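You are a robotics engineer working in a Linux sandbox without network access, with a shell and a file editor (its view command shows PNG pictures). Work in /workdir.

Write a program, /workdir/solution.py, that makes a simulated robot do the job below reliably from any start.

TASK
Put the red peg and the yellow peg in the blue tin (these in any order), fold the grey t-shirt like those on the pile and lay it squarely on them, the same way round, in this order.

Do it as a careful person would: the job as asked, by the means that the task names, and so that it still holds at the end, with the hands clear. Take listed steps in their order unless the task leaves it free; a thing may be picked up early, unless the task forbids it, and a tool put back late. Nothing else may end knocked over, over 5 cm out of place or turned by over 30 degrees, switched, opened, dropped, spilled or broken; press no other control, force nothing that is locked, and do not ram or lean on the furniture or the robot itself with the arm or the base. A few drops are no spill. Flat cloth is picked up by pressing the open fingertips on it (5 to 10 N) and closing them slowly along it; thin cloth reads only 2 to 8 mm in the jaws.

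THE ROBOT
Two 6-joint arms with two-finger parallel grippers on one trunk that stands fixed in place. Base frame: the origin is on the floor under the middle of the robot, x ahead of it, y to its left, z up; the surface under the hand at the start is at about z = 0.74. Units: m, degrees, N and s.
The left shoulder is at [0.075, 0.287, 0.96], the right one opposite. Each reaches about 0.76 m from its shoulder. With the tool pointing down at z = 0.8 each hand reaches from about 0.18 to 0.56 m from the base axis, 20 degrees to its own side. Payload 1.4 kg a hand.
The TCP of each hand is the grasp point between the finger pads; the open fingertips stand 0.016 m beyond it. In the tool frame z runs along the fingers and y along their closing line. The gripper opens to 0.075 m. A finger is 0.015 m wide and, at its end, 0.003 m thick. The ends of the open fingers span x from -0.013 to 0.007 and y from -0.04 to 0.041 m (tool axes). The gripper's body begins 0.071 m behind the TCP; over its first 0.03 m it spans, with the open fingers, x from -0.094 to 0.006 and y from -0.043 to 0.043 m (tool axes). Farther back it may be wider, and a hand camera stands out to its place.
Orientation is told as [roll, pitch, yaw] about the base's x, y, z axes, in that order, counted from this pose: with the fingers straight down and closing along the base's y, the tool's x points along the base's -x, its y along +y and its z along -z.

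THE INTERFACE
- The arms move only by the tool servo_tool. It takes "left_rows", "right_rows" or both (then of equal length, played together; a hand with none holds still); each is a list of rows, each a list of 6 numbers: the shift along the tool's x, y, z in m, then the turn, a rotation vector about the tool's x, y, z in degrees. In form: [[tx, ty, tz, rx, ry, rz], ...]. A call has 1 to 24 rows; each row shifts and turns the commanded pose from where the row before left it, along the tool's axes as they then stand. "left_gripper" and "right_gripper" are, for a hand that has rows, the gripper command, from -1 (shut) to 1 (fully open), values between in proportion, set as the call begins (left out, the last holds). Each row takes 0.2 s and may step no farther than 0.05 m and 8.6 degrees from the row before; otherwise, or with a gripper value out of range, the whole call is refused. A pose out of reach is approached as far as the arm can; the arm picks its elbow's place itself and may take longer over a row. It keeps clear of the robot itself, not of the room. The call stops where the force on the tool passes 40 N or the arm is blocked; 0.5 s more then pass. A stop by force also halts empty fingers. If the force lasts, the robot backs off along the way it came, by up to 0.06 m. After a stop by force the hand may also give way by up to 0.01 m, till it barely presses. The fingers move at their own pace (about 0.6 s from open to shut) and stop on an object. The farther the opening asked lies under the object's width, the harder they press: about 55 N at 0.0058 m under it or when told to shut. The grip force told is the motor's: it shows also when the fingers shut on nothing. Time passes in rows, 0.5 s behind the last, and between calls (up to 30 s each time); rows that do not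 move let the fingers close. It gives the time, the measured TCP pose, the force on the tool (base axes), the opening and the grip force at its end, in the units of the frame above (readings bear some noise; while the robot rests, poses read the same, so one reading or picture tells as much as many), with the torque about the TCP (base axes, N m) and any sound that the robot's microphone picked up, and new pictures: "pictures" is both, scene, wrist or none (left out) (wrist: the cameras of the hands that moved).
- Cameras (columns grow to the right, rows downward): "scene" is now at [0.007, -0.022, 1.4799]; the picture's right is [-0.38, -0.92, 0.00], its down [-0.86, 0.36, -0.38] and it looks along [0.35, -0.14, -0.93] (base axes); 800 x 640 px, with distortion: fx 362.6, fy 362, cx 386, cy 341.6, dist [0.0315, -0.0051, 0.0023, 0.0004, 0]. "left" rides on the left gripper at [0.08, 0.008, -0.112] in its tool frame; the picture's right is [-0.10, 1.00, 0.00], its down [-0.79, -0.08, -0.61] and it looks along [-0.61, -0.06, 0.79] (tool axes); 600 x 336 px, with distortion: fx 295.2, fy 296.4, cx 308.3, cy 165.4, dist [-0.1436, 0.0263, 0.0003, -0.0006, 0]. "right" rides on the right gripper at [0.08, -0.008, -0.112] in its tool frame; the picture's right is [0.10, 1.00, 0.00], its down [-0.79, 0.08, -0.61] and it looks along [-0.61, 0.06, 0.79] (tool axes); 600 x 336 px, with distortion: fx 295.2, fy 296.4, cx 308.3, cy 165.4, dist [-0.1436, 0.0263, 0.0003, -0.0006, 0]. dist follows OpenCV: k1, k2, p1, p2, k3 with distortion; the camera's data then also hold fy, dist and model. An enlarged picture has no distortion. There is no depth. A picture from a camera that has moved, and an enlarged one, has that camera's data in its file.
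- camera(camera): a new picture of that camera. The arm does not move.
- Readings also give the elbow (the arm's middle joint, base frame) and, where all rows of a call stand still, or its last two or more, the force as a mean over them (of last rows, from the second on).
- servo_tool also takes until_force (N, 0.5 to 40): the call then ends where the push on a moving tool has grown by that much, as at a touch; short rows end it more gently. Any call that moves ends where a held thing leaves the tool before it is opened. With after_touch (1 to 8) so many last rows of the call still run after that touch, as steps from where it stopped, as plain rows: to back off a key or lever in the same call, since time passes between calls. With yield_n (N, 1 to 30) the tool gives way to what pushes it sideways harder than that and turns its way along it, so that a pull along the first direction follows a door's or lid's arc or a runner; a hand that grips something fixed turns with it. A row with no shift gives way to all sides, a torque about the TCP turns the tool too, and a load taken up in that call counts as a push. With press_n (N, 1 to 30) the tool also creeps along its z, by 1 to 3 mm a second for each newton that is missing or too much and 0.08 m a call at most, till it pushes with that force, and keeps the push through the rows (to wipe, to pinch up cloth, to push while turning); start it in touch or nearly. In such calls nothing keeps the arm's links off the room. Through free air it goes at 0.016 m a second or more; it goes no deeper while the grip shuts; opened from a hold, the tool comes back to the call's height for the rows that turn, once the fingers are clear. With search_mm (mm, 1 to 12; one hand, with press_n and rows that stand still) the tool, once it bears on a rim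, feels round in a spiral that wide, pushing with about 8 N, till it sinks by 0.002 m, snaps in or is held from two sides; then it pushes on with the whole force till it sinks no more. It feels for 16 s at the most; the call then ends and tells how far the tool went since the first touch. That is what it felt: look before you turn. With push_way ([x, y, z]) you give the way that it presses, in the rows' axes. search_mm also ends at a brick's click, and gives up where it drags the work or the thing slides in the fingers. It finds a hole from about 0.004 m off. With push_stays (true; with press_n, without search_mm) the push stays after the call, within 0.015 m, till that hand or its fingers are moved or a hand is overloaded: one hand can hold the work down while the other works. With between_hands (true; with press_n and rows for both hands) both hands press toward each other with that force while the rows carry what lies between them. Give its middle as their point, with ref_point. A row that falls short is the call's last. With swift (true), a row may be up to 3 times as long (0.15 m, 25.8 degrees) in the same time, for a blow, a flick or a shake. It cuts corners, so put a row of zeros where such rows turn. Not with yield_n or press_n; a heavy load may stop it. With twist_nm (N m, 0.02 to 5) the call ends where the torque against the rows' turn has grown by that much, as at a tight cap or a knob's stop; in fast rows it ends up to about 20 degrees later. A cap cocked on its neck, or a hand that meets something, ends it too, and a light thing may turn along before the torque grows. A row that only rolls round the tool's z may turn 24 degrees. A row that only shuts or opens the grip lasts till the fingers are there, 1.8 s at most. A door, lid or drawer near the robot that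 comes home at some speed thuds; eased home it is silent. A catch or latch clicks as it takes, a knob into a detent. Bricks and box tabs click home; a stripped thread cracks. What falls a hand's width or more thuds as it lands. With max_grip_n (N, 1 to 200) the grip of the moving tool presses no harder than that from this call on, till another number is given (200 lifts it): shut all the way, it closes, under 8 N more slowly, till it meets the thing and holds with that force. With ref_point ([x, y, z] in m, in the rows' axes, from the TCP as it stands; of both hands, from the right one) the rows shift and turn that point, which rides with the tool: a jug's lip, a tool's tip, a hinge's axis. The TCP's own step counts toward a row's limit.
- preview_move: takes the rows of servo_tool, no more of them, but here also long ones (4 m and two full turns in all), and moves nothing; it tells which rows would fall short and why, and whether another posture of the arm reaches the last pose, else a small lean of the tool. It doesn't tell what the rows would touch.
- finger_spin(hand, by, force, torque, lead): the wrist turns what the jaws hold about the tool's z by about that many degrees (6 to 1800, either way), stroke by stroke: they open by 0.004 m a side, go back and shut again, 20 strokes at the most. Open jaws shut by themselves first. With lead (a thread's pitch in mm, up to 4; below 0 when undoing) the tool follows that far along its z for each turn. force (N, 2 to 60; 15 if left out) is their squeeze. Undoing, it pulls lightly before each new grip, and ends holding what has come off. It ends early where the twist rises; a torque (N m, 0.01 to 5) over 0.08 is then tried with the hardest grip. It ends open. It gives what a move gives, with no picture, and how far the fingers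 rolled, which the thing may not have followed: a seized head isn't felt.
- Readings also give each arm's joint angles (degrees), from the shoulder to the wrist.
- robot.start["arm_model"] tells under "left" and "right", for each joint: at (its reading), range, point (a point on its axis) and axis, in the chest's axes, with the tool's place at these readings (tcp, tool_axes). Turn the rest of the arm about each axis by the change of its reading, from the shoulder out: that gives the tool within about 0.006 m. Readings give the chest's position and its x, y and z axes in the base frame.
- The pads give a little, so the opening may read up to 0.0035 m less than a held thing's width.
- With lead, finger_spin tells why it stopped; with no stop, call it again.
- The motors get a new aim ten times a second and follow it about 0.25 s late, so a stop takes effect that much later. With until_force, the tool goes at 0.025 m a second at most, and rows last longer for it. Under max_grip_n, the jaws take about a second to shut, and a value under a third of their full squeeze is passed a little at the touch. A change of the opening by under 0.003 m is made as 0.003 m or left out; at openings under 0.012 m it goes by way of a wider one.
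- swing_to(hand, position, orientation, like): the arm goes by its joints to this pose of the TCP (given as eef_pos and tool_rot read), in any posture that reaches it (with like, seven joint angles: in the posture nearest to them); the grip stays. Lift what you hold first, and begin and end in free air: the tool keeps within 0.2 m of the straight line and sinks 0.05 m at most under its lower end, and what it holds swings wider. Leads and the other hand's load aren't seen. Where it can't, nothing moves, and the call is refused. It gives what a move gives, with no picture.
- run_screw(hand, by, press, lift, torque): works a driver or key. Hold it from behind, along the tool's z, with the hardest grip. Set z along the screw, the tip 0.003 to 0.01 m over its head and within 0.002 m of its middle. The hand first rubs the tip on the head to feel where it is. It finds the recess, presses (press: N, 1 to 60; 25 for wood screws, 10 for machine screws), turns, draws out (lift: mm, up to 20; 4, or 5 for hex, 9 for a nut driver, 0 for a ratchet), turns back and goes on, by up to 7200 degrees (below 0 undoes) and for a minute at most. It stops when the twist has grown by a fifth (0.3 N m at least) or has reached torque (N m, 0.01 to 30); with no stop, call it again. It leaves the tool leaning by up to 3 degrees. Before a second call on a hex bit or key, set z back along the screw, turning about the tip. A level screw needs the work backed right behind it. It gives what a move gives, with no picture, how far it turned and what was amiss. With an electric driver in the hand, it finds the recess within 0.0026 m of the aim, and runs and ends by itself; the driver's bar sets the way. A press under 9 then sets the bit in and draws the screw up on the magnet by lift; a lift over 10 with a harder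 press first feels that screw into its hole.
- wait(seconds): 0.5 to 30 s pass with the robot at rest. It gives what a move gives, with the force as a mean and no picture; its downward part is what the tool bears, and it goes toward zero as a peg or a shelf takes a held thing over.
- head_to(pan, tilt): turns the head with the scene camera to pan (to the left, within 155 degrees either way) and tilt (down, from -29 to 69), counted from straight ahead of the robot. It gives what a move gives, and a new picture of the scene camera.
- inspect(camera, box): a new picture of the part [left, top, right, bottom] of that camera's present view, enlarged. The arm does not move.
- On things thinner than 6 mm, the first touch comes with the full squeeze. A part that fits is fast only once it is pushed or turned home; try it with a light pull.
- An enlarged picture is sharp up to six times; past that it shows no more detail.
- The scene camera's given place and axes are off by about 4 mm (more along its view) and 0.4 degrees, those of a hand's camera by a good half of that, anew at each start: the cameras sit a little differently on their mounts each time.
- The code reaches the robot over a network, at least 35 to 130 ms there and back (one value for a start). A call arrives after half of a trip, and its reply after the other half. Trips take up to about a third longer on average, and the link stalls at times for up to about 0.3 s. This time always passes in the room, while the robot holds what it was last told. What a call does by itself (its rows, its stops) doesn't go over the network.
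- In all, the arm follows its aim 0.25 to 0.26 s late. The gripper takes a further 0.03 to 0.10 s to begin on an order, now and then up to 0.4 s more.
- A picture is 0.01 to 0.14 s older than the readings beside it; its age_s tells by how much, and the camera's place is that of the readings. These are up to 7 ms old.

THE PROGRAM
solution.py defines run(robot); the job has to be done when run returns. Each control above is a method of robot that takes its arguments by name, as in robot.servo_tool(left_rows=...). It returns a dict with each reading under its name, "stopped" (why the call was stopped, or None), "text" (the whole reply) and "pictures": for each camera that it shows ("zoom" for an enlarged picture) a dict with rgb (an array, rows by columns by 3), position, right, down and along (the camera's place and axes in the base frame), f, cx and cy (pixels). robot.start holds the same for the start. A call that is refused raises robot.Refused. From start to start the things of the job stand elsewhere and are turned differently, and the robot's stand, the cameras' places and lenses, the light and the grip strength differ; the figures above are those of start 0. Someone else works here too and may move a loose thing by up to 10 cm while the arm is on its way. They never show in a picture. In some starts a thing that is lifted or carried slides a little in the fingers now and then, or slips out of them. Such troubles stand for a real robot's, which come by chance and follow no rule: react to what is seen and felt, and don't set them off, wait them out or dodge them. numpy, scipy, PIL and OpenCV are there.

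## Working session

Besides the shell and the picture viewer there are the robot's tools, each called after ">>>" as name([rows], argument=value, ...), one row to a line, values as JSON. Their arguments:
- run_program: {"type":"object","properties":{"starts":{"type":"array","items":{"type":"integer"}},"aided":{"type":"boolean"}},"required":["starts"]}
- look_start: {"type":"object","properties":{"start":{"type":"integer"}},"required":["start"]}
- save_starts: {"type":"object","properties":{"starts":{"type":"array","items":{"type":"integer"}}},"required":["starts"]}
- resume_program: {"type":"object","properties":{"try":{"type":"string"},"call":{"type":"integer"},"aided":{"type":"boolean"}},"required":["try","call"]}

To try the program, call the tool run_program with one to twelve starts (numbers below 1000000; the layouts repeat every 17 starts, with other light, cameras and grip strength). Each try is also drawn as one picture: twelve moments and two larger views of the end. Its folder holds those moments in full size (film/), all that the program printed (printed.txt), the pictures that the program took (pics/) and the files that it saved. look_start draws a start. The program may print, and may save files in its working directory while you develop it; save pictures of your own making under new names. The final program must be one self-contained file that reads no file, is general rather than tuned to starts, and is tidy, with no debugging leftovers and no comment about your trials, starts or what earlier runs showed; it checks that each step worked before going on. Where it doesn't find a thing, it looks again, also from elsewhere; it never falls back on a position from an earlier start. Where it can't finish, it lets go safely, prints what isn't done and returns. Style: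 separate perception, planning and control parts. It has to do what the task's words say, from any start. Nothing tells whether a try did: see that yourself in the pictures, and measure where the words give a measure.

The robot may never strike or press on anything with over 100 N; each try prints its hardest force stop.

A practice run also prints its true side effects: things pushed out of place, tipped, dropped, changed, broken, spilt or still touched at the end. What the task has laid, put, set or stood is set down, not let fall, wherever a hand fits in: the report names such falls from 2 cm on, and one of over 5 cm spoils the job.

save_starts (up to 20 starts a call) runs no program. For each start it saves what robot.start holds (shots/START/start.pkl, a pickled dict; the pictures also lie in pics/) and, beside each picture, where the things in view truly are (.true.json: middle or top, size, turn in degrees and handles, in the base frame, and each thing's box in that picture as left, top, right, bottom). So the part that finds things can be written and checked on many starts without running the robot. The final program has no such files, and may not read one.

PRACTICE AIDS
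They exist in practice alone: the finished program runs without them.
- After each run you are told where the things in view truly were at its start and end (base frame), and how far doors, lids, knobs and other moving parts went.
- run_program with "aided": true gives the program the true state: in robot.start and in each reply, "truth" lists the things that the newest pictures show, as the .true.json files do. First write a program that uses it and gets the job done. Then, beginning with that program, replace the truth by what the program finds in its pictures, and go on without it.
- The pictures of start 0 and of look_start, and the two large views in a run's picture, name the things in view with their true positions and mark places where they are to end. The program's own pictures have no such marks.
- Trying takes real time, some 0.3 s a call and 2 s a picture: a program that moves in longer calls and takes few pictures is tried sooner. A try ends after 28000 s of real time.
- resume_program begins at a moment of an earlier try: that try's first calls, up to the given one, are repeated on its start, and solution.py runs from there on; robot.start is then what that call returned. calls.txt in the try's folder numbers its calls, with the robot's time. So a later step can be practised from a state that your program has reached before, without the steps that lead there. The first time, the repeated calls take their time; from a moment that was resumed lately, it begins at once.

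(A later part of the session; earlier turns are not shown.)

```bash
cd /workdir && sed -n 168,210p src/2_see.py && cat src/3_plan.py
```

```text
    unit = picture.pixels_per_metre(at_height(tin.origin, TIN_RIM))
    pixels = np.argwhere(opened(picture.masks[colour], 1))[:, ::-1]
    if not len(pixels):
        return False
    gaps = signed_distance(rim, pixels) / unit
    inside, across = np.sum(gaps < 0), np.sum((gaps > 0.004) & (gaps < 0.04))
    return inside / unit ** 2 > 1e-4 and across < 0.03 * inside


# ---------------------------------------------------------------------------- cloth

@dataclass(frozen=True)
class Outline:
    """A patch of cloth: all of its contour, and the points of it that border on bare table."""
    contour: np.ndarray
    edge: np.ndarray
    z: float

    @property
    def area(self):
        return cv2.contourArea(np.float32(self.contour))

    @property
    def middle(self):
        moments = cv2.moments(np.float32(self.contour))
        return np.array([moments["m10"], moments["m01"]]) / moments["m00"]

    def extreme(self, way):
        """The point that lies farthest that way."""
        reach = self.contour @ way
        return self.contour[reach > reach.max() - 0.002].mean(axis=0)


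def cloth_mask(picture, unit):
    """What is light and without colour on the table."""
    weight = np.float32(picture.table)
    blur = (int(0.3 * unit) | 1,) * 2
    table_brightness = cv2.blur(picture.brightness * weight, blur) / (cv2.blur(weight, blur) + 1e-6)
    dark = opened(~picture.table & (picture.brightness < table_brightness), 0.012 * unit)
    coloured = grown(opened(np.any(list(picture.masks.values()), axis=0), 0.002 * unit), 2)
    plate = Box(np.array([PLATE_FRONT - 0.08, 0]), 0, np.array([0.16, 2 * PLATE_HALF_WIDTH]))
    own = picture.filled(picture.project(at_height(along_sides(plate.polygon, 0.05), PLATE_TOP)))
    return picture.table_top() & ~picture.table & ~grown(dark, 2) & ~coloured & ~own
# ======================================================================================
# Planning
# ======================================================================================

UPPER_ARM, FOREARM, ELBOW_OFFSET = 0.264, 0.2522, 13.8
WRIST_LINK, WRIST_TO_TCP = 0.074, np.array([0.044, 0, 0.1663])
# The outermost points of a hand in its tool frame: its camera, then its body's corners.
HAND_CORNERS = np.array([(x, side * y, z) for x, y, z in
                         ((0.097, 0.01, -0.128), (-0.092, 0.061, -0.061), (0.005, 0.061, -0.059))
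                         for side in (-1, 1)])
HAND_CAMERA, CAMERA_RADIUS = np.array([0.08, 0, -0.112]), 0.035
WRIST_ROOM = 0.145          # between a wrist and the other arm
TRAVEL_HEIGHT = 0.85
GOOD_MARGIN = 10


def azimuth(hand, point):
    return heading(np.asarray(point)[:2] - SHOULDER[hand][:2])


def sag(hand, tip):
    """How far a stretched arm hangs below its readings."""
    return np.array([0, 0, -0.03 * max(0.0, distance(tip, SHOULDER[hand]) - 0.3)])


def grid(*ranges):
    return [values.ravel() for values in np.meshgrid(*ranges, indexing="ij")]


def reach_margin(hand, tcp, axes):
    """The degrees left to the nearest joint stop; 1.7 mm left to full stretch count as one."""
    wrist = tcp - axes @ WRIST_TO_TCP - SHOULDER[hand]
    radius = np.linalg.norm(wrist[..., :2], axis=-1)
    outward = at_height(wrist[..., :2] / radius[..., None], 0)
    fingers, back = axes[..., 2], -axes[..., 0]
    pitch = np.arctan2(-(fingers * outward).sum(-1), -fingers[..., 2])
    sideways = np.arcsin(np.clip(np.cross(outward, fingers)[..., 2], -1, 1))
    ahead = np.cos(pitch)[..., None] * outward - np.sin(pitch)[..., None] * [0, 0, 1]
    roll = np.arctan2((back * np.cross(ahead, fingers)).sum(-1), (back * ahead).sum(-1))
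    out, up = radius + WRIST_LINK * np.sin(pitch) - 0.02, wrist[..., 2] + WRIST_LINK * np.cos(pitch)
    span = np.hypot(out, up)

    def angle_between(a, b, opposite):
        return np.arccos(np.clip((a * a + b * b - opposite ** 2) / (2 * a * b), -1, 1))

    shoulder = np.degrees(np.arctan2(out, up) - angle_between(UPPER_ARM, span, FOREARM))
    elbow = 180 - np.degrees(angle_between(UPPER_ARM, FOREARM, span)) + ELBOW_OFFSET
    bend = 180 + np.degrees(pitch) - shoulder - elbow
    return np.min([600 * (UPPER_ARM + FOREARM - span), 175 - elbow, 88 - np.abs(bend),
                   88 - np.abs(np.degrees(sideways)), 118 - np.abs(np.degrees(roll))], axis=0)


def hand_corners(tcp, axes):
    return tcp[..., None, :] + np.einsum("...ij,kj->...ki", axes, HAND_CORNERS)


def plate_clearance(tcp, axes):
    x, y, z = np.moveaxis(hand_corners(tcp, axes), -1, 0)
    return np.max([x - PLATE_FRONT, z - PLATE_TOP, np.abs(y) - PLATE_HALF_WIDTH], axis=0).min(axis=-1)


def table_clearance(tcp, axes):
    camera = (tcp + axes @ HAND_CAMERA)[..., 2] - CAMERA_RADIUS
    return np.minimum(camera, hand_corners(tcp, axes)[..., 2].min(axis=-1) - 0.012) - TABLE


def shortfall(hand, tcp, axes, margin=GOOD_MARGIN):
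    """By how much poses miss being well within reach and clear all round; zero if they don't."""
    clearance = np.minimum(plate_clearance(tcp, axes) - 0.014, table_clearance(tcp, axes))
    return 1.5 * np.maximum(0, margin - reach_margin(hand, tcp, axes)) + 1000 * np.maximum(0, -clearance)


def hand_pose(hand, tip, yaw, tilt, roll=0.0, level=False, partner=None, under=None):
    """The workable pose with the fingertips at tip that is nearest to these angles.

    With level, the roll is kept, so that both fingertips meet the cloth. With partner, the
    place of the other hand's fingertips, the hand keeps to its own half of the room between.
    With under, the pose of the other hand, the wrist keeps clear of the arm that reaches past.
    """
    tip = np.asarray(tip, float)
    turns, tilts, rolls = grid(np.arange(-45, 46, 5), np.arange(-24, 49, 2),
                               [0] if level else np.arange(-32, 33, 4))
    axes = tool_axes(yaw + turns, tilt + tilts, roll + rolls)
    tcp = tip - tip_offset(axes)
    cost = (turns / 12) ** 2 + (tilts / 12) ** 2 + (rolls / 10) ** 2 + shortfall(hand, tcp, axes)
    if partner is not None:
        across = (hand_corners(tcp, axes) - tip)[..., :2] @ direction(heading(partner[:2] - tip[:2]))
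        cost += 1000 * np.maximum(0, across.max(axis=1) - distance(partner, tip) / 2)
    if under is not None:
        arm = Frame(SHOULDER[OTHER[hand]][:2], azimuth(OTHER[hand], under.tcp - under.axes @ WRIST_TO_TCP))
        cost += 1000 * np.maximum(0, WRIST_ROOM - SIDE[hand] * arm.to_own(tcp - axes @ WRIST_TO_TCP)[:, 1])
    return Pose(tip, axes[np.argmin(cost)])


def within_reach(hand, pose):
    """The pose, drawn towards the shoulder and away from the plate as far as needed."""
    inward = -0.004 * at_height(direction(azimuth(hand, pose.tip)), 0)
    while distance(pose.tip, SHOULDER[hand]) > 0.3 and reach_margin(hand, pose.tcp, pose.axes) < 3:
        pose = pose.shifted(inward)
    while plate_clearance(pose.tcp, pose.axes) < 0.01:
        pose = pose.shifted([0.003, 0, 0.002])
    return pose


def route(hand, start, goal, height=TRAVEL_HEIGHT, steps=8):
    """A way up to a free height, round the shoulder without swinging wide, and down to the goal."""
    def polar(pose):
        bearing = azimuth(hand, pose.tip)
        yaw, tilt, roll = pose.angles
        return np.array([bearing, distance(pose.tip, SHOULDER[hand]), max(pose.tip[2], height),
                         wrap(yaw - bearing), tilt, roll])

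    poses, side = [], SIDE[hand]
    widest = max(side * start.tip[1], side * goal.tip[1], 0.45)
    for bearing, radius, z, yaw, tilt, roll in np.linspace(polar(start), polar(goal), steps + 1):
        outward = side * direction(bearing)[1]
        if outward > 0:
            radius = min(radius, (widest - side * SHOULDER[hand][1]) / outward)
        tip = at_height(SHOULDER[hand][:2] + radius * direction(bearing), z)
        poses.append(within_reach(hand, Pose(tip, tool_axes(bearing + yaw, tilt, roll))))
    return poses + [goal]


# Where the arms hide nothing from the scene camera.
PARKED = {"left": Pose(np.array([0.25, 0.42, 0.985]), tool_axes(20, 10)),
          "right": Pose(np.array([0.07, -0.57, 0.965]), tool_axes(-88, 10))}


# ---------------------------------------------------------------------------- pegs

@dataclass(frozen=True)
class HeldPeg:
    """A peg's middle and its axes (along, across, up), in the tool frame."""
    middle: np.ndarray
    axes: np.ndarray

    @staticmethod
    def taken(peg, ground, pose):
        yaw = pose.angles[0]
        along = direction(yaw + wrap(peg.yaw - yaw, 180))
        lengthwise = at_height(direction(yaw), 0)
        reach = (peg.origin - pose.tcp[:2]) @ along
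        middle = reach * lengthwise + [0, 0, ground + PEG_SIZE[2] / 2 - pose.tcp[2]]
        axes = np.array([lengthwise, np.cross([0, 0, 1], lengthwise), [0, 0, 1]])
        return HeldPeg(middle @ pose.axes, axes @ pose.axes)

    @property
    def corners(self):
        signs = np.transpose(grid((-1, 1), (-1, 1), (-1, 1)))
        return self.middle + (signs * PEG_SIZE / 2) @ self.axes

    def slid(self, by):
        return HeldPeg(self.middle + by * self.axes[0], self.axes)


def plan_peg_grasp(hand, peg, ground, tin, yaw=None):
    """A grasp across the peg; the farther the tin, the flatter, and the nearer to one end.

    With yaw, the hand keeps to that way round if it can.
    """
    far = distance(tin.origin, SHOULDER[hand])
    tilt = np.interp(far, [0.5, 0.6, 0.7], [10, 22, 36])
    from_middle = np.interp(far, [0.6, 0.75], [0, 0.025])
    yaws, tilts, rolls = grid((peg.yaw, peg.yaw + 180), np.arange(0, 61, 2), np.arange(-20, 21, 4))
    axes = tool_axes(yaws, tilts, rolls)
    fingers = axes[:, :, 2]
    beyond = fingers[:, :2] * (PEG_SIZE[2] / 2 - 0.003) / -fingers[:, 2:]
    tips = at_height(peg.origin - from_middle * direction(yaws).T + beyond, ground + 0.003)
    tcp = tips - tip_offset(axes)
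    wanted = azimuth(hand, peg.origin) if yaw is None else yaw
    best = np.argmin(((tilts - tilt) / 12) ** 2 + (rolls / 5) ** 2 + (wrap(yaws - wanted) / 60) ** 2
                     + shortfall(hand, tcp, axes) + shortfall(hand, tcp + [0, 0, 0.04], axes, 2))
    return Pose(tips[best], axes[best])


def plan_peg_release(hand, tin, held, lane):
    """The pose that brings the held peg lowest and clearest into the tin; lane picks its half."""
    turns, tilts, nearer, aside = grid(np.arange(-45, 46, 5), np.arange(8, 65, 2),
                                       np.arange(0, 0.03, 0.004), np.arange(0, 0.017, 0.004))
    yaws = azimuth(hand, tin.origin) + turns
    axes = tool_axes(yaws, tilts)
    along, across = direction(yaws).T, direction(yaws + 90).T
    spots = tin.origin - nearer[:, None] * along + lane * aside[:, None] * across
    footprint = np.stack([spots + a * PEG_SIZE[0] / 2 * along + b * PEG_SIZE[1] / 2 * across
                          for a in (-1, 1) for b in (-1, 1)], axis=1)
    room = (TIN_INSIDE / 2 - np.abs(tin.to_own(footprint))).min(axis=(1, 2))

    fingers = np.transpose(grid([0.007], [-0.016, 0.016], np.arange(0.016, -0.07, -0.006)))
    tcp = at_height(spots, TIN_FLOOR) - axes @ held.middle
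    points = tcp[:, None] + np.einsum("nij,kj->nki", axes, np.vstack([held.corners, fingers]))
    inside = (np.abs(tin.to_own(points)) < TIN_INSIDE / 2 - 0.002).all(axis=-1)
    fall = (np.where(inside, TIN_FLOOR, TIN_RIM) + 0.004 - points[..., 2]).max(axis=1)
    fall += np.maximum(0, -0.008 - table_clearance(tcp + fall[:, None] * [0, 0, 1], axes))
    tcp[:, 2] += fall
    stretch = 1.7 * np.maximum(0, 3.6 - reach_margin(hand, tcp, axes))
    best = np.argmax(1000 * (np.minimum(room, 0.013) + 0.25 * aside - 0.15 * fall) - stretch)
    return Pose(tcp[best] + tip_offset(axes[best]) - 0.005 * at_height(along[best], 0), axes[best])


def plan_tin_lookout(hand, tin, release):
    """A pose over the tin's near side from which the hand's camera sees the tin round the fingers."""
    yaw, tilt, _ = release.angles
    back = min(0.05 * np.tan(np.radians(min(tilt + 30, 80))), 0.125)
    return hand_pose(hand, at_height(tin.origin - back * direction(yaw), TIN_RIM + 0.035), yaw, tilt - 3)


# ---------------------------------------------------------------------------- folding

# Where the sides are pinched, in the shirt's frame (left side).
SLEEVE_GRIP, HEM_GRIP = np.array([0.371, 0.268]), np.array([0.028, 0.173])
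SIDE_OPENING, SHOULDER_OPENING, CORNER_OPENING = 0.034, 0.036, 0.055
SHOULDER_REACH = 0.6        # the x up to which the hands can take the shoulders


def plan_work_place(shirt, tin):
    """Where the shirt is to lie for folding: each hand reaches the hem's other corner squarely.

    The collar is swung to the right to keep the tin clear; the farther, the less room is asked.
    """
    right_hem = np.array([max(PLATE_FRONT + 0.07, shirt.origin[0] + 0.008), -0.138])
    swept = Box(np.array([SHIRT_LENGTH / 2 - 0.01, -0.2]), 0, np.array([SHIRT_LENGTH - 0.02, 0.4 + FOLDED_SIZE[1]]))
    for yaw in range(-3, -25, -1):
        place = Frame(right_hem - Frame(np.zeros(2), yaw).to_base(HEM_GRIP * [1, -1]), yaw)
        if signed_distance(swept.polygon, place.to_own(tin_shell(tin))).min() > 0.04 + 0.0008 * yaw:
            break
    return place


def plan_straightening(shirt):
    """Where the half-folded shirt is drawn to by its right side: away from the tin, and straight."""
    pivot = np.array([SLEEVE_GRIP[0], 0])
    return Frame(shirt.to_base(pivot - [0, 0.03]) - pivot, 0.0)


def hanging_loss(height, tautness=0.12):
    """How much nearer than its length a dragged cloth's edge is when it is held that high."""
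    length = np.sqrt(height ** 2 + 2 * tautness * height)
    return length - tautness * np.arcsinh(length / tautness)


def held_spot(frame, pinch, opening, middle):
    """The spot that a pinch holds, in a frame: what lay under the finger nearer the cloth's middle."""
    way = direction(pinch.angles[0] + 90)
    return frame.to_own(pinch.tip[:2] + opening / 2 * way * np.sign(way @ (middle - pinch.tip[:2])))


def leant(pinch, inward, lean):
    """The pinch, leant on the finger that is farther from the cloth's middle."""
    yaw, tilt, roll = pinch.angles
    return Pose(pinch.tip, tool_axes(yaw, tilt, roll + lean * np.sign(direction(yaw + 90) @ inward[:2])))


def hand_path(hand, tips, first, last, shares=None, under=None):
    """Poses through tips; shares tell how far the hand's angles have gone over from first to last."""
    shares = shares or np.linspace(0, 1, len(tips) + 1)[1:]
    return [hand_pose(hand, tip, *np.add(first, share * np.subtract(last, first)), under=other)
            for tip, share, other in zip(tips, shares, under or [None] * len(tips))]


def plan_lookout(hand, pinch, height=0.04):
    """A pose over a pinch from which the hand's camera sees the spot beyond the fingertips."""
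    yaw, tilt, _ = pinch.angles
    ahead = max(0, 0.04 - height * np.tan(np.radians(min(tilt + 32, 80))))
    return within_reach(hand, pinch.shifted(at_height(ahead * direction(yaw), height)))


def side_angles(angles, side, frame):
    """A hand's angles, given for a frame's left side, as they are on that side."""
    return np.multiply(angles, [SIDE[side], 1, SIDE[side]]) + [frame.yaw, 0, 0]


@dataclass(frozen=True)
class SideHold:
    """How a hand carries its part of the shirt's left side."""
    grip: np.ndarray    # where it pinches
    height: float       # while it drags the shirt
    loss: float         # how much nearer than its length the cloth then is
    tautening: float    # how far it is shifted towards the collar
    pinching: tuple     # its angles as it pinches,
    dragging: tuple     # while it drags
    laying: tuple       # and as it lays the side down
    way_over: tuple     # (past the fold, height) in lengths of the flap, and the share of its turn


# The hem's flap is short and stiff: it is lifted till it hangs, and then lowered from above.
HEM_HOLD = SideHold(HEM_GRIP, 0.04, 0.004, 0.002, (0, -25, 0), (5, -10, 30), (5, -12, 38),
                    ((0, 1, 0.6), (0.5, 1.3, 1), (0.9, 0.75, 1), (1, 0, 1)))
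SLEEVE_HOLD = SideHold(SLEEVE_GRIP, 0.115, 0.021, 0.005, (-18, 22, 0), (-5, 28, 0), (-30, 40, 0),
                       ((0, 0.87, 0.25), (0.5, 0.75, 0.5), (0.87, 0.43, 0.75), (0.985, 0.15, 1)))
SIDE_HOLDS = {side: {OTHER[side]: HEM_HOLD, side: SLEEVE_HOLD} for side in SIDE}
LAYING_HEIGHT = 0.023


def plan_side_pinches(shirt, side):
    """The pinches on a side of the shirt: the other side's hand at the hem, its own at the sleeve."""
    return {hand: hand_pose(hand, at_height(shirt.to_base(hold.grip * [1, SIDE[side]]), TABLE),
                            *side_angles(hold.pinching, side, shirt), level=True)
            for hand, hold in SIDE_HOLDS[side].items()}


def side_paths(side, tips, first, last, shares):
    """Both hands' paths along a side; the hand at the hem keeps clear of the arm that reaches past."""
    paths = {}
    for hand in (side, OTHER[side]):
        paths[hand] = hand_path(hand, tips[hand], first[hand], last[hand], shares.get(hand), paths.get(side))
    return paths


def pinched_spots(shirt, side, pinches):
    """The spots of a side, in the shirt's frame, that these pinches take."""
    middle = shirt.to_base([SHIRT_LENGTH / 2, 0])
    return {hand: held_spot(shirt, pinches[hand], SIDE_OPENING, middle) + [hold.tautening, 0]
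            for hand, hold in SIDE_HOLDS[side].items()}


def dragged_spots(shirt, side, spots, poses):
    """Those spots, checked by where the hands are once the cloth is taut; in doubt, the flap is short."""
    checked = {}
    for hand, hold in SIDE_HOLDS[side].items():
        (u, v), (hand_u, hand_v) = spots[hand], shirt.to_own(poses[hand].tip)
        doubt = abs(hand_v + SIDE[side] * hold.loss - v)
        checked[hand] = np.array([(u + hand_u) / 2, v - SIDE[side] * doubt])
    return checked


def plan_side_drag(shirt, place, side, pinches):
    """Lift a side and drag the shirt to its place by it."""
    sign, holds, tips = SIDE[side], SIDE_HOLDS[side], {}
    for hand, spot in pinched_spots(shirt, side, pinches).items():
        hold = holds[hand]
        start = pinches[hand].tip[:2] - sign * hanging_loss(hold.height) * shirt.axes[1]
        end = place.to_base(spot - [0, sign * 1.3 * hold.loss])
        tips[hand] = at_height(np.linspace(start, end, 3), TABLE + hold.height)
    return side_paths(side, tips, {hand: pose.angles for hand, pose in pinches.items()},
                      {hand: side_angles(hold.dragging, side, place) for hand, hold in holds.items()}, {})


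def plan_side_fold(shirt, side, spots, widths):
    """Take the held spots over, so that the side is left a little wider than widths (hem, shoulder)."""
    sign, holds, tips = SIDE[side], SIDE_HOLDS[side], {}
    for (hand, hold), width in zip(holds.items(), widths + 0.008):
        flap = sign * spots[hand][1] - width
        tips[hand] = [at_height(shirt.to_base([spots[hand][0], sign * (width - past * flap)]),
                                TABLE + max(LAYING_HEIGHT, 0.006 + up * flap)) for past, up, _ in hold.way_over]
    return side_paths(side, tips, {hand: side_angles(hold.dragging, side, shirt) for hand, hold in holds.items()},
                      {hand: side_angles(hold.laying, side, shirt) for hand, hold in holds.items()},
                      {hand: [share for _, _, share in hold.way_over] for hand, hold in holds.items()})


def plan_right_widths(left):
    """At the hem the right side makes up for the left one; at the shoulder it keeps the collar in the middle."""
    return HALF_WIDTH + np.array([-0.3, 0.3]) * np.clip(left - HALF_WIDTH, -0.02, 0.02) - [0, 0.006]


def plan_drawing_in(poses, inward, excess):
    """Draw a laid flap farther over, by each hand as far as the fold lies too far out there."""
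    paths = {}
    for hand, too_far in excess.items():
        too_far = np.clip(too_far, 0, 0.02)
        shift = at_height(2 * too_far * inward, 0)
        paths[hand] = [poses[hand].shifted(0.6 * shift).raised(too_far), poses[hand].shifted(shift)]
    return paths


def nearest_on(path, pose):
    return int(np.argmin([np.linalg.norm(waypoint.tip - pose.tip) for waypoint in path]))


def plan_laying_back(hand, path, now, outward):
    """The way back along a path from where a hand has got to, to lay its cloth out flat again."""
    back = path[:nearest_on(path, now)][::-1] or [now]
    tip = back[-1].tip[:2] + hanging_loss(max(0, back[-1].tip[2] - TABLE)) * outward
    return back + [hand_pose(hand, at_height(tip, TABLE + 0.012), *back[-1].angles[:2])]


def plan_pull_nearer(strip, outline):
    """The right hand's stroke, near the hem, that brings the shoulders within reach; None if they are."""
    corners = shoulder_corners(strip, outline)
    shift = max(np.mean([corner[0] for corner in corners.values()]) - SHOULDER_REACH,
                *(distance(corner, SHOULDER[hand]) - SHOULDER_REACH - 0.03 for hand, corner in corners.items()))
    if shift < 0.015:
        return None
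    shift = np.array([-shift - 0.008, 0])
    hem = strip.corner((-1, 0))
    start = hem + max(0.06, PLATE_FRONT + 0.075 - shift[0] - hem[0]) * strip.axes[0]
    end = hand_pose("right", at_height(start + shift, TABLE + 0.006), strip.yaw, -10, level=True)
    return {"right": [end.shifted(at_height(-shift, 0)), end]}


def shoulder_corners(strip, outline):
    return {hand: outline.extreme(direction(strip.yaw + 55 * side)) for hand, side in SIDE.items()}


def edge_pinch(hand, point, outward, tilt, inside=0.012, lean=7, partner=None):
    """A pinch over a thick edge: one finger on the table outside it and one on the cloth."""
    bearing = azimuth(hand, point)
    yaw = bearing + wrap(heading(outward) + 90 - bearing, 180)
    outer_finger = np.sign(direction(yaw + 90) @ outward)
    tip = at_height(point - inside * outward, TABLE + 0.008)
    return hand_pose(hand, tip, yaw, tilt, -lean * outer_finger, level=True, partner=partner)


def plan_both_hands(frame, profile, half_span, angles):
    """Paths side by side along a frame's u. By waypoint, profile tells u, the height and how far
    the right hand is drawn towards the left one, and angles tells the left hand's."""
    paths = {hand: [] for hand in SIDE}
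    for (u, height, drawn_in), lean in zip(profile, angles):
        tips = {"left": frame.to_base([u, half_span]), "right": frame.to_base([u, drawn_in - half_span])}
        for hand, path in paths.items():
            path.append(hand_pose(hand, at_height(tips[hand], TABLE + height), *side_angles(lean, hand, frame),
                                  partner=tips[OTHER[hand]]))
    return paths


class ShoulderFold:
    """Lift the shoulders, which draws the hem away from the robot, and lay them on the hem.

    The right sleeve lies uppermost and may swing open as it hangs. The right hand is drawn in
    meanwhile, so that this sleeve comes down well inside the strip.
    """

    HEIGHT = 0.22
    HANGING, LAYING = (-70, 30, 8), (-90, 25, 18)       # the left hand's angles
    LENGTH = 0.232                                      # from hem to fold, with the collar on the hem
    LIFT = ((-0.01, 0.05, 0), (-0.005, 0.14, 0), (0.01, HEIGHT, 0))
    OVER = ((0.2, 0.195, 0.04), (0.13, 0.15, 0.05), (0.07, 0.1, 0.03), (0.02, 0.05, 0.008), (-0.006, 0.02, 0))
    TURN = (0, 0.25, 0.5, 0.75, 1)
    PINCH = (0.014, 0.008)

    def __init__(self, strip, outline):
        corners = shoulder_corners(strip, outline)
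        self.pinches = {hand: edge_pinch(hand, corners[hand] - self.PINCH[0] * side * strip.axes[1],
                                         direction(strip.yaw + 17 * side), 25, self.PINCH[1], 2, corners[OTHER[hand]])
                        for hand, side in SIDE.items()}
        self.lane = Frame(np.mean([pose.tip[:2] for pose in self.pinches.values()], axis=0), strip.yaw)
        held = np.array([held_spot(self.lane, pose, SHOULDER_OPENING, strip.origin) for pose in self.pinches.values()])
        collar = self.lane.to_own([outline.extreme(direction(strip.yaw + 12 * side)) for side in SIDE.values()])
        self.collar = collar.mean(axis=0) - held.mean(axis=0)
        self.half_span = distance(*held) / 2 + 0.005

    def lift(self):
        first = np.mean([(pose.angles - [self.lane.yaw, 0, 0]) * [SIDE[hand], 1, SIDE[hand]]
                         for hand, pose in self.pinches.items()], axis=0)
        return plan_both_hands(self.lane, self.LIFT, self.half_span, np.linspace(first, self.HANGING, 4)[1:])

    def hem_when_lifted(self):
        u = 0.01 + self.collar[0] - SHIRT_LENGTH + hanging_loss(self.HEIGHT, 0.06)
        return Frame(self.lane.to_base([u, 0]), self.lane.yaw)

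    def over(self, hem):
        """The way over; it ends a little short, and aside so that collar and shoulders share any offset."""
        end = Frame(hem.to_base([self.collar[0] + 0.002, -np.clip(self.collar[1] / 2, -0.01, 0.01)]), hem.yaw)
        angles = [np.add(self.HANGING, share * np.subtract(self.LAYING, self.HANGING)) for share in self.TURN]
        return plan_both_hands(end, self.OVER, self.half_span, angles)


def plan_turning_stroke(bundle, goal):
    """Both hands' poses as they press near opposite corners and turn the bundle to goal."""
    turn = goal.yaw - bundle.yaw
    way = [Frame(origin, bundle.yaw + turn * share)
           for origin, share in zip(np.linspace(bundle.origin, goal.origin, 5), np.linspace(0, 1, 5))]
    spots = np.transpose(grid((-1, 1), (-1, 1))) * (bundle.size / 2 - [0.045, 0.035])
    left = max(spots, key=lambda spot: way[2].to_base(spot)[1])
    paths = {}
    for hand, spot in (("left", left), ("right", -left)):
        yaw = azimuth(hand, way[2].to_base(spot)) - way[2].yaw
        paths[hand] = [hand_pose(hand, at_height(place.to_base(spot * spread), TABLE + 0.012), yaw + place.yaw, 10,
                                 partner=place.to_base(-spot))
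                       for place, spread in zip(way, (1, 1.03, 1.04, 1.04, 1.04))]
    return paths


def plan_slide(hand, bundle, goal):
    """A stroke that takes the bundle to goal: pressed on ahead of its middle, it trails straight."""
    way = heading(goal.origin - bundle.origin)
    lever = np.clip(0.66 - distance(goal.origin, SHOULDER[hand]), 0.035, 0.065) * direction(way - goal.yaw)
    start, end = bundle.to_base(lever), goal.to_base(lever) + 0.012 * direction(way)
    yaw = azimuth(hand, end) + wrap(way + 90 - azimuth(hand, end), 180)
    yaw, tilt, _ = hand_pose(hand, at_height(end, TABLE + 0.04), yaw, 10, level=True).angles
    return {hand: [hand_pose(hand, at_height(tip, TABLE + 0.015), yaw + turn, tilt, level=True)
                   for tip, turn in zip(np.linspace(start, end, 3), np.linspace(wrap(bundle.yaw - goal.yaw), 0, 3))]}


def plan_place_beside(pile):
    """Where the bundle's diagonal is in line with the pile's."""
    return Box(pile.to_base(FOLDED_SIZE + 0.012), pile.yaw, FOLDED_SIZE)


class DrawingOn:
    """Draw the bundle onto the pile by its near corner, and steer it so that it comes to trail square."""

    HAND = "right"
    STATIONS = ((0.21, 0.054), (0.105, 0.085), (0.035, 0.085))  # the way left, and the height over the pile
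    CLIMBING_TURN = -3                                          # as the bundle rides up the pile's corner

    def __init__(self, bundle, outline, pile):
        outward = direction(heading(bundle.corner((-1, -1)) - bundle.origin))
        self.pinch = edge_pinch(self.HAND, outline.extreme(outward), outward, 10)
        held = held_spot(bundle, self.pinch, CORNER_OPENING, bundle.origin)
        self.lever = held - bundle.to_own(outline.middle)
        self.diagonal = bundle.to_own(outline.extreme(-outward)) - held
        self.inertia = (bundle.size ** 2).sum() / 12 + self.lever @ self.lever
        self.end = pile.to_base(held - [(pile.size[0] - bundle.size[0]) / 4, 0.015])
        self.pull = direction(pile.yaw + heading(self.lever))
        self.angles = (heading(self.pull) + 90, 25, 8)
        self.wanted_yaw = pile.yaw - self.CLIMBING_TURN
        self.held = Frame(bundle.to_base(held), bundle.yaw)     # the held spot, with the bundle's yaw

    def trailed(self, way):
        """The bundle's yaw once the held spot has gone on through these places."""
        yaw = self.held.yaw
        for step in np.repeat(np.diff([self.held.origin, *way], axis=0) / 10, 10, axis=0):
            arm = Frame(np.zeros(2), yaw).to_base(self.lever)
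            yaw += np.degrees((arm[0] * step[1] - arm[1] * step[0]) / self.inertia)
        return yaw

    @property
    def trailing_corner(self):
        return self.held.to_base(self.diagonal)

    def observe(self, corner):
        self.held = Frame(self.held.origin, heading(corner - self.held.origin) - heading(self.diagonal))

    def lift(self):
        tip = at_height(self.pinch.tip[:2] + 0.02 * self.pull, PILE_TOP + 0.022)
        return hand_path(self.HAND, [tip], self.pinch.angles, self.angles, [0.2])

    def steer(self, way_left, height):
        """On to a station, as far to one side as it takes for the bundle to arrive square."""
        lane, room = Frame(self.end, heading(self.pull)), min(0.04, 0.012 + way_left / 5)
        place = min((lane.to_base([-way_left, aside]) for aside in np.linspace(-room, room, 21)),
                    key=lambda place: abs(wrap(self.trailed([place, self.end]) - self.wanted_yaw)))
        self.held = Frame(place, self.trailed([place]))
        return hand_path(self.HAND, [at_height(place, PILE_TOP + height)], self.pinch.angles, self.angles,
                         [0.85 - 2 * way_left])

    def lay_down(self):
        tips = [at_height(self.end + ahead * self.pull, PILE_TOP + height) for ahead, height in ((-0.01, 0.07), (0.003, 0.02))]
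        return hand_path(self.HAND, tips, self.pinch.angles, self.angles, [0.85, 1])
```

```bash
cd /workdir && cat src/4_act.py && cat src/5_job.py
```

```text
# ======================================================================================
# Control
# ======================================================================================

STRAIGHT_UP = np.array([0, 0, 0.008])


class Arms:
    """Moves the hands. Poses are true ones: the readings' known error is allowed for."""

    MOST_ROWS = 24

    def __init__(self, robot):
        self.robot, self.reply = robot, robot.start
        self.error, self.skew = {}, {}      # how each hand is truly shifted and turned from its reading
        self.forget_errors()

    def forget_errors(self):
        for hand in SIDE:
            self.error[hand], self.skew[hand] = np.zeros(3), np.eye(3)

    def reading(self, hand):
        roll, pitch, yaw = self.reply[hand + "_tool_rot"]
        axes = tool_axes(yaw, -pitch, roll)
        return Pose(np.array(self.reply[hand + "_eef_pos"]) + tip_offset(axes), axes)

    def pose(self, hand):
        read = self.reading(hand)
        return Pose(read.tip + self.error[hand] + sag(hand, read.tip), self.skew[hand] @ read.axes)

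    def as_read(self, hand, pose):
        return Pose(pose.tip - self.error[hand] - sag(hand, pose.tip), self.skew[hand].T @ pose.axes)

    def poses(self):
        return {hand: self.pose(hand) for hand in SIDE}

    def opening(self, hand):
        return self.reply[hand + "_grip_width"]

    def holds(self, hand):
        return self.opening(hand) > 0.0004 and self.reply[hand + "_grasp_force"] > 4.5

    def correct(self, hand, error):
        """Take note that the hand is truly off its reading by error (shift, then turn)."""
        self.error[hand] = error[:3] - sag(hand, self.reading(hand).tip)
        self.skew[hand] = Rotation.from_rotvec(error[3:], degrees=True).as_matrix()

    def workable(self, hand, pose):
        """The pose, leant as far as it takes to stay within reach with the readings' error."""
        read = self.as_read(hand, pose)
        read = read.raised(pose.tip[2] - read.tip[2])
        if shortfall(hand, read.tcp, read.axes, GOOD_MARGIN - 3) < 1:
            return pose
        return Pose(pose.tip, self.skew[hand] @ hand_pose(hand, read.tip, *read.angles, level=True).axes)

    def look(self, hand):
        return Picture(self.robot.camera(camera=hand)["pictures"][hand])

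    def _play(self, rows, grips, **options):
        """Play the rows; tell how many were done before one fell short."""
        grips = {hand + "_gripper": float(np.clip(2 * width / FULL_OPENING - 1, -1, 1))
                 for hand, width in (grips or {}).items()}
        count = len(next(iter(rows.values())))
        for first in range(0, count, self.MOST_ROWS):
            part = {hand + "_rows": rows[hand][first:first + self.MOST_ROWS] for hand in rows}
            self.reply = self.robot.servo_tool(**part, **grips, **options)
            stopped = self.reply["stopped"]
            if stopped and "left the tool" in stopped:
                return count
            if stopped:
                raise Setback(f"a move was stopped ({stopped})")
            short = re.search(r"as far as the arm can: row (\d+)", self.reply["text"])
            if short:
                return first + int(short.group(1)) - 1
        return count

    def _rows(self, stages, step, turn):
        """The rows from where the hands have got to through the stages, and each row's stage."""
        now = {hand: self.reading(hand) for hand in stages[0]}
        rows, stage_of_row = {hand: [] for hand in now}, []
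        for index, stage in enumerate(stages):
            goals = {hand: self.as_read(hand, goal) for hand, goal in stage.items()}
            count = int(np.ceil(max(max(np.linalg.norm(goal.tcp - now[hand].tcp) / step,
                                        np.linalg.norm(now[hand].turn_to(goal)) / turn, 1)
                                    for hand, goal in goals.items())))
            for hand, goal in goals.items():
                poses = [now[hand].towards(goal, share) for share in np.linspace(0, 1, count + 1)]
                rows[hand] += [np.r_[(b.tcp - a.tcp) @ a.axes, a.turn_to(b)].tolist()
                               for a, b in zip(poses, poses[1:])]
            stage_of_row += [index] * count
            now = goals
        return rows, stage_of_row

    def follow(self, paths, step=0.025, turn=7.0, grips=None, rest=0, must_arrive=True, **options):
        """Move the hands through their poses together; a pose that they can't reach is left out."""
        stages = [dict(zip(paths, goals)) for goals in zip(*paths.values())]
        while stages:
            rows, stage_of_row = self._rows(stages, step, turn)
            done = self._play({hand: rows[hand] + [[0] * 6] * rest for hand in rows}, grips, **options)
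            stages = stages[stage_of_row[done] + 1:] if done < len(stage_of_row) else []
        for hand, path in paths.items():
            if must_arrive and np.linalg.norm(self.pose(hand).tip - path[-1].tip) > 0.04:
                raise Setback(f"the {hand} hand did not get where it was sent")

    def go(self, goals, **options):
        self.follow({hand: [goal] for hand, goal in goals.items()}, **options)

    def settle(self, goals):
        """Take out what the soft joints have left of the way to the goals."""
        if any(np.linalg.norm(self.pose(hand).tip - goal.tip) > 0.003 for hand, goal in goals.items()):
            self.go(goals)

    def stay(self, hands, rows=1, grips=None, **options):
        self._play({hand: [[0] * 6] * rows for hand in hands}, grips, **options)

    def travel(self, goals, height=TRAVEL_HEIGHT, step=0.04, grips=None):
        paths = {hand: route(hand, self.pose(hand), goal, height) for hand, goal in goals.items()}
        self.follow(paths, step=step, turn=8.0, grips=grips)

    def park(self):
        self.forget_errors()
        away = {hand: pose for hand, pose in PARKED.items()
                if np.linalg.norm(self.pose(hand).tip - pose.tip) > 0.03}
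        if not away:
            return
        try:
            self.travel(away)
        except Setback:
            for hand, pose in away.items():
                self.go({hand: self.pose(hand).shifted([0.02, 0, 0.04])}, must_arrive=False)
                self.travel({hand: pose})

    def pressing(self, hand, force):
        """The options of a call that keeps the hand pressed down."""
        return {"press_n": force, "push_way": (-self.reading(hand).axes[2]).tolist()}

    def touch_down(self, hand, pose, force):
        """Bring the fingertips down on what lies at the pose, till they sink no more."""
        self.go({hand: pose.raised(0.004)}, rest=3, **self.pressing(hand, force))
        for _ in range(4):
            before = self.pose(hand).tip[2]
            self.stay([hand], 2, **self.pressing(hand, force))
            if before - self.pose(hand).tip[2] < 0.003:
                return
        raise Setback(f"the {hand} hand found nothing to press on")

    def pinch(self, hand, pose, opening, ground=TABLE):
        """Press the open fingertips on cloth and close them along it."""
        pose = self.workable(hand, pose)
        self.go({hand: pose.raised(0.016)}, grips={hand: opening}, rest=1)
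        for _ in range(2):
            if distance(self.pose(hand).tip, pose.tip) > 0.004:
                self.go({hand: pose.raised(0.014)}, rest=1)
        self.touch_down(hand, pose, 7)
        self.error[hand][2] += ground + 0.003 - self.pose(hand).tip[2]
        for width in (0.03, 0.012):
            if width < opening - 0.015:
                self.stay([hand], grips={hand: width}, **self.pressing(hand, 7))
        self.stay([hand], grips={hand: 0})

    def pinch_edge(self, hand, pose, opening, inward, thickness):
        """Pinch till all layers are held: deeper in after a miss, farther out after a thin hold."""
        for lean in (1.5, 3.5, -1):
            self.pinch(hand, leant(pose, inward, lean), opening)
            if self.holds(hand) and self.opening(hand) > thickness:
                return
            pose = pose.shifted((-0.004 if self.holds(hand) else 0.003) * inward)
        if not self.holds(hand):
            raise Setback(f"the {hand} hand got no hold of the shirt")

    def carry(self, paths, step=0.02):
        """Take the held cloth along the paths."""
        paths = {hand: [self.workable(hand, pose) for pose in path] for hand, path in paths.items()}
        self.follow(paths, step=step, grips={hand: 0 for hand in paths}, must_arrive=False)
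        for hand in paths:
            if not self.holds(hand):
                raise Slip(f"the shirt slipped out of the {hand} hand")
        self.settle({hand: path[-1] for hand, path in paths.items()})

    def rise(self, shifts):
        """Shift the hands a little, each its own way, and lift them clear."""
        paths = {}
        for hand, shift in shifts.items():
            out = self.pose(hand).shifted(shift)
            paths[hand] = [within_reach(hand, out),
                           self.workable(hand, hand_pose(hand, out.raised(0.06).tip, *out.angles))]
        self.follow(paths, must_arrive=False)

    def let_go(self, aways, opening=0.024):
        """Open the hands and draw them out of the cloth."""
        self.stay(aways, grips={hand: opening for hand in aways})
        self.rise(aways)

    def push_along(self, paths, opening, force=6, step=0.015):
        """Press the open fingertips on folded cloth and take it along the paths over the table."""
        self.travel({hand: path[0].raised(0.025) for hand, path in paths.items()},
                    grips={hand: opening for hand in paths})
        for hand, path in paths.items():
            self.touch_down(hand, path[0], force)
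        offsets = {hand: self.pose(hand).tip - path[0].tip for hand, path in paths.items()}
        pressing = self.pressing(*paths, force) if len(paths) == 1 else {"press_n": force}
        self.follow({hand: [pose.shifted(offsets[hand]) for pose in path[1:]] for hand, path in paths.items()},
                    step=step, turn=6.0, must_arrive=False, **pressing)
        self.rise({hand: STRAIGHT_UP for hand in paths})

# ======================================================================================
# The job
# ======================================================================================

class Job:
    """The steps of the job. Each has a test, which looks, and an action, which is done till the test is met."""

    PEG_HAND = "left"

    def __init__(self, robot):
        self.arms, self.eyes, self.refusal = Arms(robot), Eyes(robot), robot.Refused
        self.tin = None             # the inside of the tin
        self.shirt = None           # the frame at the shirt's hem, while its sides are folded
        self.folds = {}             # how wide each side that is folded in is, at hem and shoulder
        self.bundle = None          # the shirt's rectangle after that, with u towards the collar
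        self.outline = None         # and its outline
        self.pile = None
        self.pile_outline = None

    def survey(self, name, finder, place=None, radius=0.35):
        self.arms.park()
        return self.eyes.find(name, finder, place, radius)

    # ------------------------------------------------------------------------ pegs

    def locate_tin(self):
        rough = self.tin or self.survey("blue tin", find_tin)
        self.tin = self.survey("blue tin", find_tin, rough.origin, 0.22)

    def peg_is_stowed(self, colour):
        self.locate_tin()
        return peg_is_in_tin(self.eyes.close_up(self.tin.origin, 0.15), colour, self.tin)

    def stow_peg(self, colour, lane):
        self.set_peg_down(colour, self.pick_peg(colour), lane)

    def locate_peg(self, colour):
        """The peg and the height at which it lies: on the table, or with an end on the tin's rim."""
        name = colour + " peg"
        peg = self.survey(name, lambda picture: find_peg(picture, colour), (self.tin.origin + [0.2, 0.1]) / 2)
        if signed_distance(self.tin.polygon, peg.origin)[0] > 0.025:
            return peg, TABLE
        ground = TIN_RIM - 0.012
        return self.survey(name, lambda picture: find_peg(picture, colour, ground), self.tin.origin, 0.15), ground

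    def pick_peg(self, colour):
        hand, arms = self.PEG_HAND, self.arms
        peg, ground = self.locate_peg(colour)
        grasp = plan_peg_grasp(hand, peg, ground, self.tin)
        for _ in range(3):
            arms.travel({hand: grasp.raised(0.045)}, height=ground + 0.07, grips={hand: 0.04})
            peg = find_peg(arms.look(hand), colour, ground)
            if peg is None:
                raise Setback("it is not under the hand")
            aimed, grasp = grasp, plan_peg_grasp(hand, peg, ground, self.tin, grasp.angles[0])
            if distance(grasp.tip, aimed.tip) < 0.025 and np.linalg.norm(aimed.turn_to(grasp)) < 25:
                break
        arms.go({hand: grasp.raised(0.02)}, rest=1)
        if ground == TABLE:
            arms.touch_down(hand, grasp, 3)
            if arms.pose(hand).tip[2] > TABLE + 0.02:
                raise Setback("a finger came down on something")
            arms.error[hand][2] += TABLE - arms.pose(hand).tip[2]
            grasp = arms.pose(hand).raised(0.004)
        arms.go({hand: grasp})
        arms.stay([hand], grips={hand: 0})
        if arms.opening(hand) < 0.005:
            raise Setback("the fingers missed it")
        return HeldPeg.taken(peg, ground, arms.pose(hand))

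    def set_peg_down(self, colour, held, lane):
        hand, arms = self.PEG_HAND, self.arms
        tin = self.tin
        for _ in range(3):
            lookout = plan_tin_lookout(hand, tin, plan_peg_release(hand, tin, held, lane))
            arms.travel({hand: lookout}, height=lookout.tip[2], step=0.03)
            picture, read = arms.look(hand), arms.reading(hand)
            if arms.opening(hand) < 0.005:
                raise Setback("it slipped out of the fingers")
            slid = peg_in_hand(picture, colour, read.tcp + read.axes @ held.middle, read.axes @ held.axes[0])
            held = held.slid(slid or 0)
            seen = tin_from_hand(picture, read.tip, tin)
            if seen is None:
                raise Setback("the tin is not ahead of the hand")
            tin, moved = seen, distance(seen.origin, tin.origin) > 0.035
            if not moved:
                break
        arms.error[hand][:2] = 0
        release = plan_peg_release(hand, tin, held, lane)
        lowest = (release.tcp + held.corners @ release.axes.T)[:, 2].min()
        above = release.raised(max(0, TIN_RIM + 0.012 - min(lowest, release.tip[2])))
        arms.go({hand: above})
        arms.go({hand: release}, step=0.012)
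        arms.settle({hand: release})
        arms.stay([hand], grips={hand: arms.opening(hand) + 0.012})
        arms.go({hand: within_reach(hand, above.shifted(-0.01 * release.axes[:, 2]))})
        arms.travel({hand: lookout.raised(0.06)})

    # ------------------------------------------------------------------------ folding

    def take_hold(self, pinches, opening, outline, radius, thickness=0.0014):
        """Pinch the cloth at these poses, after setting each hand right by what its camera shows."""
        arms = self.arms
        for hand, pose in pinches.items():
            arms.travel({hand: plan_lookout(hand, pose)}, grips={hand: opening})
            error = hand_error(arms.look(hand), arms.reading(hand).tip, outline, radius)
            if error is None:
                raise Setback("the shirt is not where it was seen")
            arms.correct(hand, error)
            inward = at_height(direction(heading(outline.middle - pose.tip[:2])), 0)
            arms.pinch_edge(hand, pose, opening, inward, thickness)

    def carry_together(self, paths, outward, came_by=None, step=0.02, falls_over=False):
        """Carry cloth with both hands. If one loses it, the other lays it out flat again; but on the
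        latter half of a way on which it falls over by itself, the other goes on alone."""
        arms = self.arms
        try:
            arms.carry(paths, step)
        except Slip:
            for hand in filter(arms.holds, SIDE):
                arms.let_go({OTHER[hand]: STRAIGHT_UP})
                reached = nearest_on(paths[hand], arms.pose(hand))
                if falls_over and reached >= len(paths[hand]) // 2:
                    return arms.carry({hand: paths[hand][reached:]}, step)
                way = came_by[hand] + paths[hand] if came_by else [arms.pose(hand)]
                arms.carry({hand: plan_laying_back(hand, way, arms.pose(hand), outward)})
            raise

    def draw_in(self, hands, inward, excess_in, place, radius):
        """Draw a laid flap over till its fold is in line; excess_in tells from a picture how far it isn't."""
        for _ in range(2):
            excess = self.eyes.glance(excess_in, place, radius)
            if excess is None or max(excess) < 0.004 or not all(map(self.arms.holds, hands)):
                return
            with suppress(Slip):
                self.arms.carry(plan_drawing_in(self.arms.poses(), inward, dict(zip(hands, excess))))

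    def has_sides_in(self, count):
        middle = self.shirt and self.shirt.to_base([SHIRT_LENGTH / 2, 0])
        self.outline = self.survey("shirt", find_shirt, middle, 0.42)
        return folds_made(self.outline) >= count

    def fold_side(self, side, outline, place, widths):
        """Drag the shirt to place by a side, and fold that in till it is that wide at hem and shoulder."""
        arms, outward = self.arms, SIDE[side] * place.axes[1]
        middle = place.to_base([SHIRT_LENGTH / 2, 0])
        pinches = plan_side_pinches(self.shirt, side)
        self.take_hold(pinches, SIDE_OPENING, outline, 0.4)
        spots, drag = pinched_spots(self.shirt, side, pinches), plan_side_drag(self.shirt, place, side, pinches)
        self.shirt = place
        self.carry_together(drag, outward)
        seen = self.eyes.glance(lambda picture: find_lifted_shirt(picture, place, side, self.folds), middle, 0.38)
        if seen is not None:
            self.shirt, spots = seen, dragged_spots(seen, side, spots, arms.poses())
        over = plan_side_fold(self.shirt, side, spots, widths)
        self.carry_together(over, outward, {hand: path[-1:] for hand, path in drag.items()}, falls_over=True)

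        def excess_in(picture):
            held = find_held_fold(picture, self.shirt, side, {**self.folds, side: widths})
            return None if held is None else held - widths

        self.draw_in(SIDE_HOLDS[side], -outward, excess_in, middle, 0.38)
        arms.let_go({side: at_height(-0.03 * outward, 0.003), OTHER[side]: at_height(-0.015 * outward, 0.006)})

    def fold_left_side(self):
        self.shirt, outline = self.survey("flat shirt", find_flat_shirt, self.outline.middle, 0.4)
        self.fold_side("left", outline, plan_work_place(self.shirt, self.tin), np.full(2, HALF_WIDTH))

    def fold_right_side(self):
        self.shirt, outline, self.folds["left"] = self.survey(
            "half-folded shirt", lambda picture: find_half_folded_shirt(picture, self.shirt), self.outline.middle, 0.38)
        self.fold_side("right", outline, plan_straightening(self.shirt), plan_right_widths(self.folds["left"]))

    def locate_pile(self):
        def finder(picture):
            return find_pile(picture, self.outline.middle)

        rough = self.pile or self.survey("pile", finder)[0]
        self.pile, self.pile_outline = self.survey("pile", finder, rough.origin, 0.28)

    def locate_shirt(self, place, radius, z):
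        self.outline = self.survey("shirt", lambda picture: find_shirt(picture, z, self.pile_outline), place, radius)

    def has_shoulders_over(self):
        if self.pile is None:
            self.locate_pile()
        self.locate_shirt(self.outline.middle, 0.36, TABLE + 2 * LAYER)
        done = folds_made(self.outline) == 3
        self.bundle = fit_box(self.outline, 180, FOLDED_SIZE) if done else fit_box(self.outline, 0, STRIP_SIZE)
        return done

    def fold_shoulders_over(self):
        """Fold the shoulders onto the hem; while they are out of reach, slide the strip nearer instead."""
        stroke = plan_pull_nearer(self.bundle, self.outline)
        if stroke is not None:
            return self.arms.push_along(stroke, FULL_OPENING, force=6, step=0.009)
        fold = ShoulderFold(self.bundle, self.outline)
        self.take_hold(fold.pinches, SHOULDER_OPENING, self.outline, 0.25)
        lift, expected, away = fold.lift(), fold.hem_when_lifted(), fold.lane.axes[0]
        self.carry_together(lift, away, {hand: [pose] for hand, pose in fold.pinches.items()}, 0.025)
        hem = self.eyes.glance(lambda picture: find_hem(picture, expected), expected.to_base([0.05, 0]), 0.2) or expected
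        NOTE("lifted", hem=hem, hands=self.arms.poses())
        self.carry_together(fold.over(hem), away, lift, 0.025, falls_over=True)

        def excess_in(picture):
            ends = find_far_fold(picture, hem)
            return None if ends is None else ends - fold.LENGTH

        self.draw_in(SIDE, -hem.axes[0], excess_in, hem.to_base([fold.LENGTH / 2, 0]), 0.25)
        self.arms.let_go({hand: at_height(-0.04 * hem.axes[0], 0.003) for hand in SIDE})

    # ------------------------------------------------------------------------ onto the pile

    def locate_bundle(self):
        self.locate_shirt(self.bundle.origin, 0.28, TABLE + 3 * LAYER)
        self.bundle = fit_box(self.outline, self.bundle.yaw, FOLDED_SIZE)

    def lies_like_pile(self):
        self.locate_bundle()
        return abs(wrap(self.pile.yaw - self.bundle.yaw)) < 15

    def turn_round(self):
        """Turn the bundle on the table by up to a good quarter turn, with both hands pressed on it."""
        bundle = self.bundle
        turn = wrap(self.pile.yaw - bundle.yaw)
        goal = Box(np.array([0.43, -0.06]), bundle.yaw + turn / np.ceil(abs(turn) / 110), bundle.size)
        self.bundle = Box(goal.origin, (bundle.yaw + goal.yaw) / 2, bundle.size)    # should the stroke be cut short
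        self.arms.push_along(plan_turning_stroke(bundle, goal), 0.04)
        self.bundle = goal

    def lies_beside_pile(self):
        self.locate_bundle()
        if distance(self.bundle.origin, self.pile.origin) > 0.4:
            self.locate_pile()
        return distance(self.bundle.origin, plan_place_beside(self.pile).origin) < 0.03

    def slide_beside_pile(self):
        bundle, self.bundle = self.bundle, plan_place_beside(self.pile)
        self.arms.push_along(plan_slide("right", bundle, self.bundle), 0.04, force=7, step=0.009)

    def lies_on_pile(self):
        return self.survey("pile", lambda picture: find_overhang(picture, self.pile), self.pile.to_base([0.1, 0.1]), 0.42) < 0.025

    def draw_onto_pile(self):
        self.locate_bundle()
        if self.outline.area < 0.035:
            raise Setback("the shirt no longer lies beside the pile")
        drawing = DrawingOn(self.bundle, self.outline, self.pile)
        hand, arms = drawing.HAND, self.arms
        self.take_hold({hand: drawing.pinch}, CORNER_OPENING, self.outline, 0.2, thickness=0.003)
        arms.carry({hand: drawing.lift() + drawing.steer(*drawing.STATIONS[0])}, step=0.015)
        for station in drawing.STATIONS[1:]:
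            expected = drawing.trailing_corner
            corner = self.eyes.glance(lambda picture: find_trailing_corner(picture, expected, drawing.pull), expected, 0.25)
            NOTE("trail", expected=expected, corner=corner, yaw=drawing.held.yaw - self.pile.yaw, held=drawing.held.origin, hand=arms.pose(hand).tip)
            if corner is not None:
                drawing.observe(corner)
            NOTE("seen", yaw=drawing.held.yaw - self.pile.yaw)
            arms.carry({hand: drawing.steer(*station)}, step=0.015)
        arms.carry({hand: drawing.lay_down()}, step=0.015)
        NOTE("end", yaw=drawing.trailed([drawing.end]) - self.pile.yaw)
        arms.let_go({hand: at_height(0.017 * drawing.pull, 0.008)}, opening=0.028)

    # ------------------------------------------------------------------------ all of it

    def make_safe(self):
        """Set down what the hands hold, let go of it and park."""
        arms = self.arms
        for hand in SIDE:
            with suppress(Setback, self.refusal):
                pose = arms.pose(hand)
                if arms.holds(hand) and arms.opening(hand) < 0.024:
                    arms.go({hand: pose.raised(min(0, TABLE + 0.02 - pose.tip[2]))}, until_force=15)
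            with suppress(Setback, self.refusal):
                if arms.opening(hand) < 0.03 or pose.tip[2] < TRAVEL_HEIGHT:
                    arms.let_go({hand: STRAIGHT_UP}, opening=0.04)
        with suppress(Setback, self.refusal):
            arms.park()

    def attempt(self, name, is_done, action):
        """Do a step till its test is met, beginning it afresh after a setback; tell whether it got done."""
        for tries_left in range(6, -1, -1):
            try:
                if is_done():
                    return True
                if tries_left:
                    action()
            except (Setback, self.refusal) as setback:
                print(f"While trying to {name}: {setback}.")
                self.make_safe()
        return False

    def steps(self):
        return (("put the red peg in the tin", lambda: self.peg_is_stowed("red"), lambda: self.stow_peg("red", 1)),
                ("put the yellow peg in the tin", lambda: self.peg_is_stowed("yellow"), lambda: self.stow_peg("yellow", -1)),
                ("fold the shirt's left side in", lambda: self.has_sides_in(1), self.fold_left_side),
                ("fold its right side in", lambda: self.has_sides_in(2), self.fold_right_side),
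                ("fold its shoulders over", self.has_shoulders_over, self.fold_shoulders_over),
                ("turn it round", self.lies_like_pile, self.turn_round),
                ("bring it beside the pile", self.lies_beside_pile, self.slide_beside_pile),
                ("lay it squarely on the pile", self.lies_on_pile, self.draw_onto_pile))


def run(robot):
    job = Job(robot)
    steps = job.steps()
    for index, step in enumerate(steps):
        if not job.attempt(*step):
            print(f"Not done: {'; '.join(name for name, _, _ in steps[index:])}.")
            return
```

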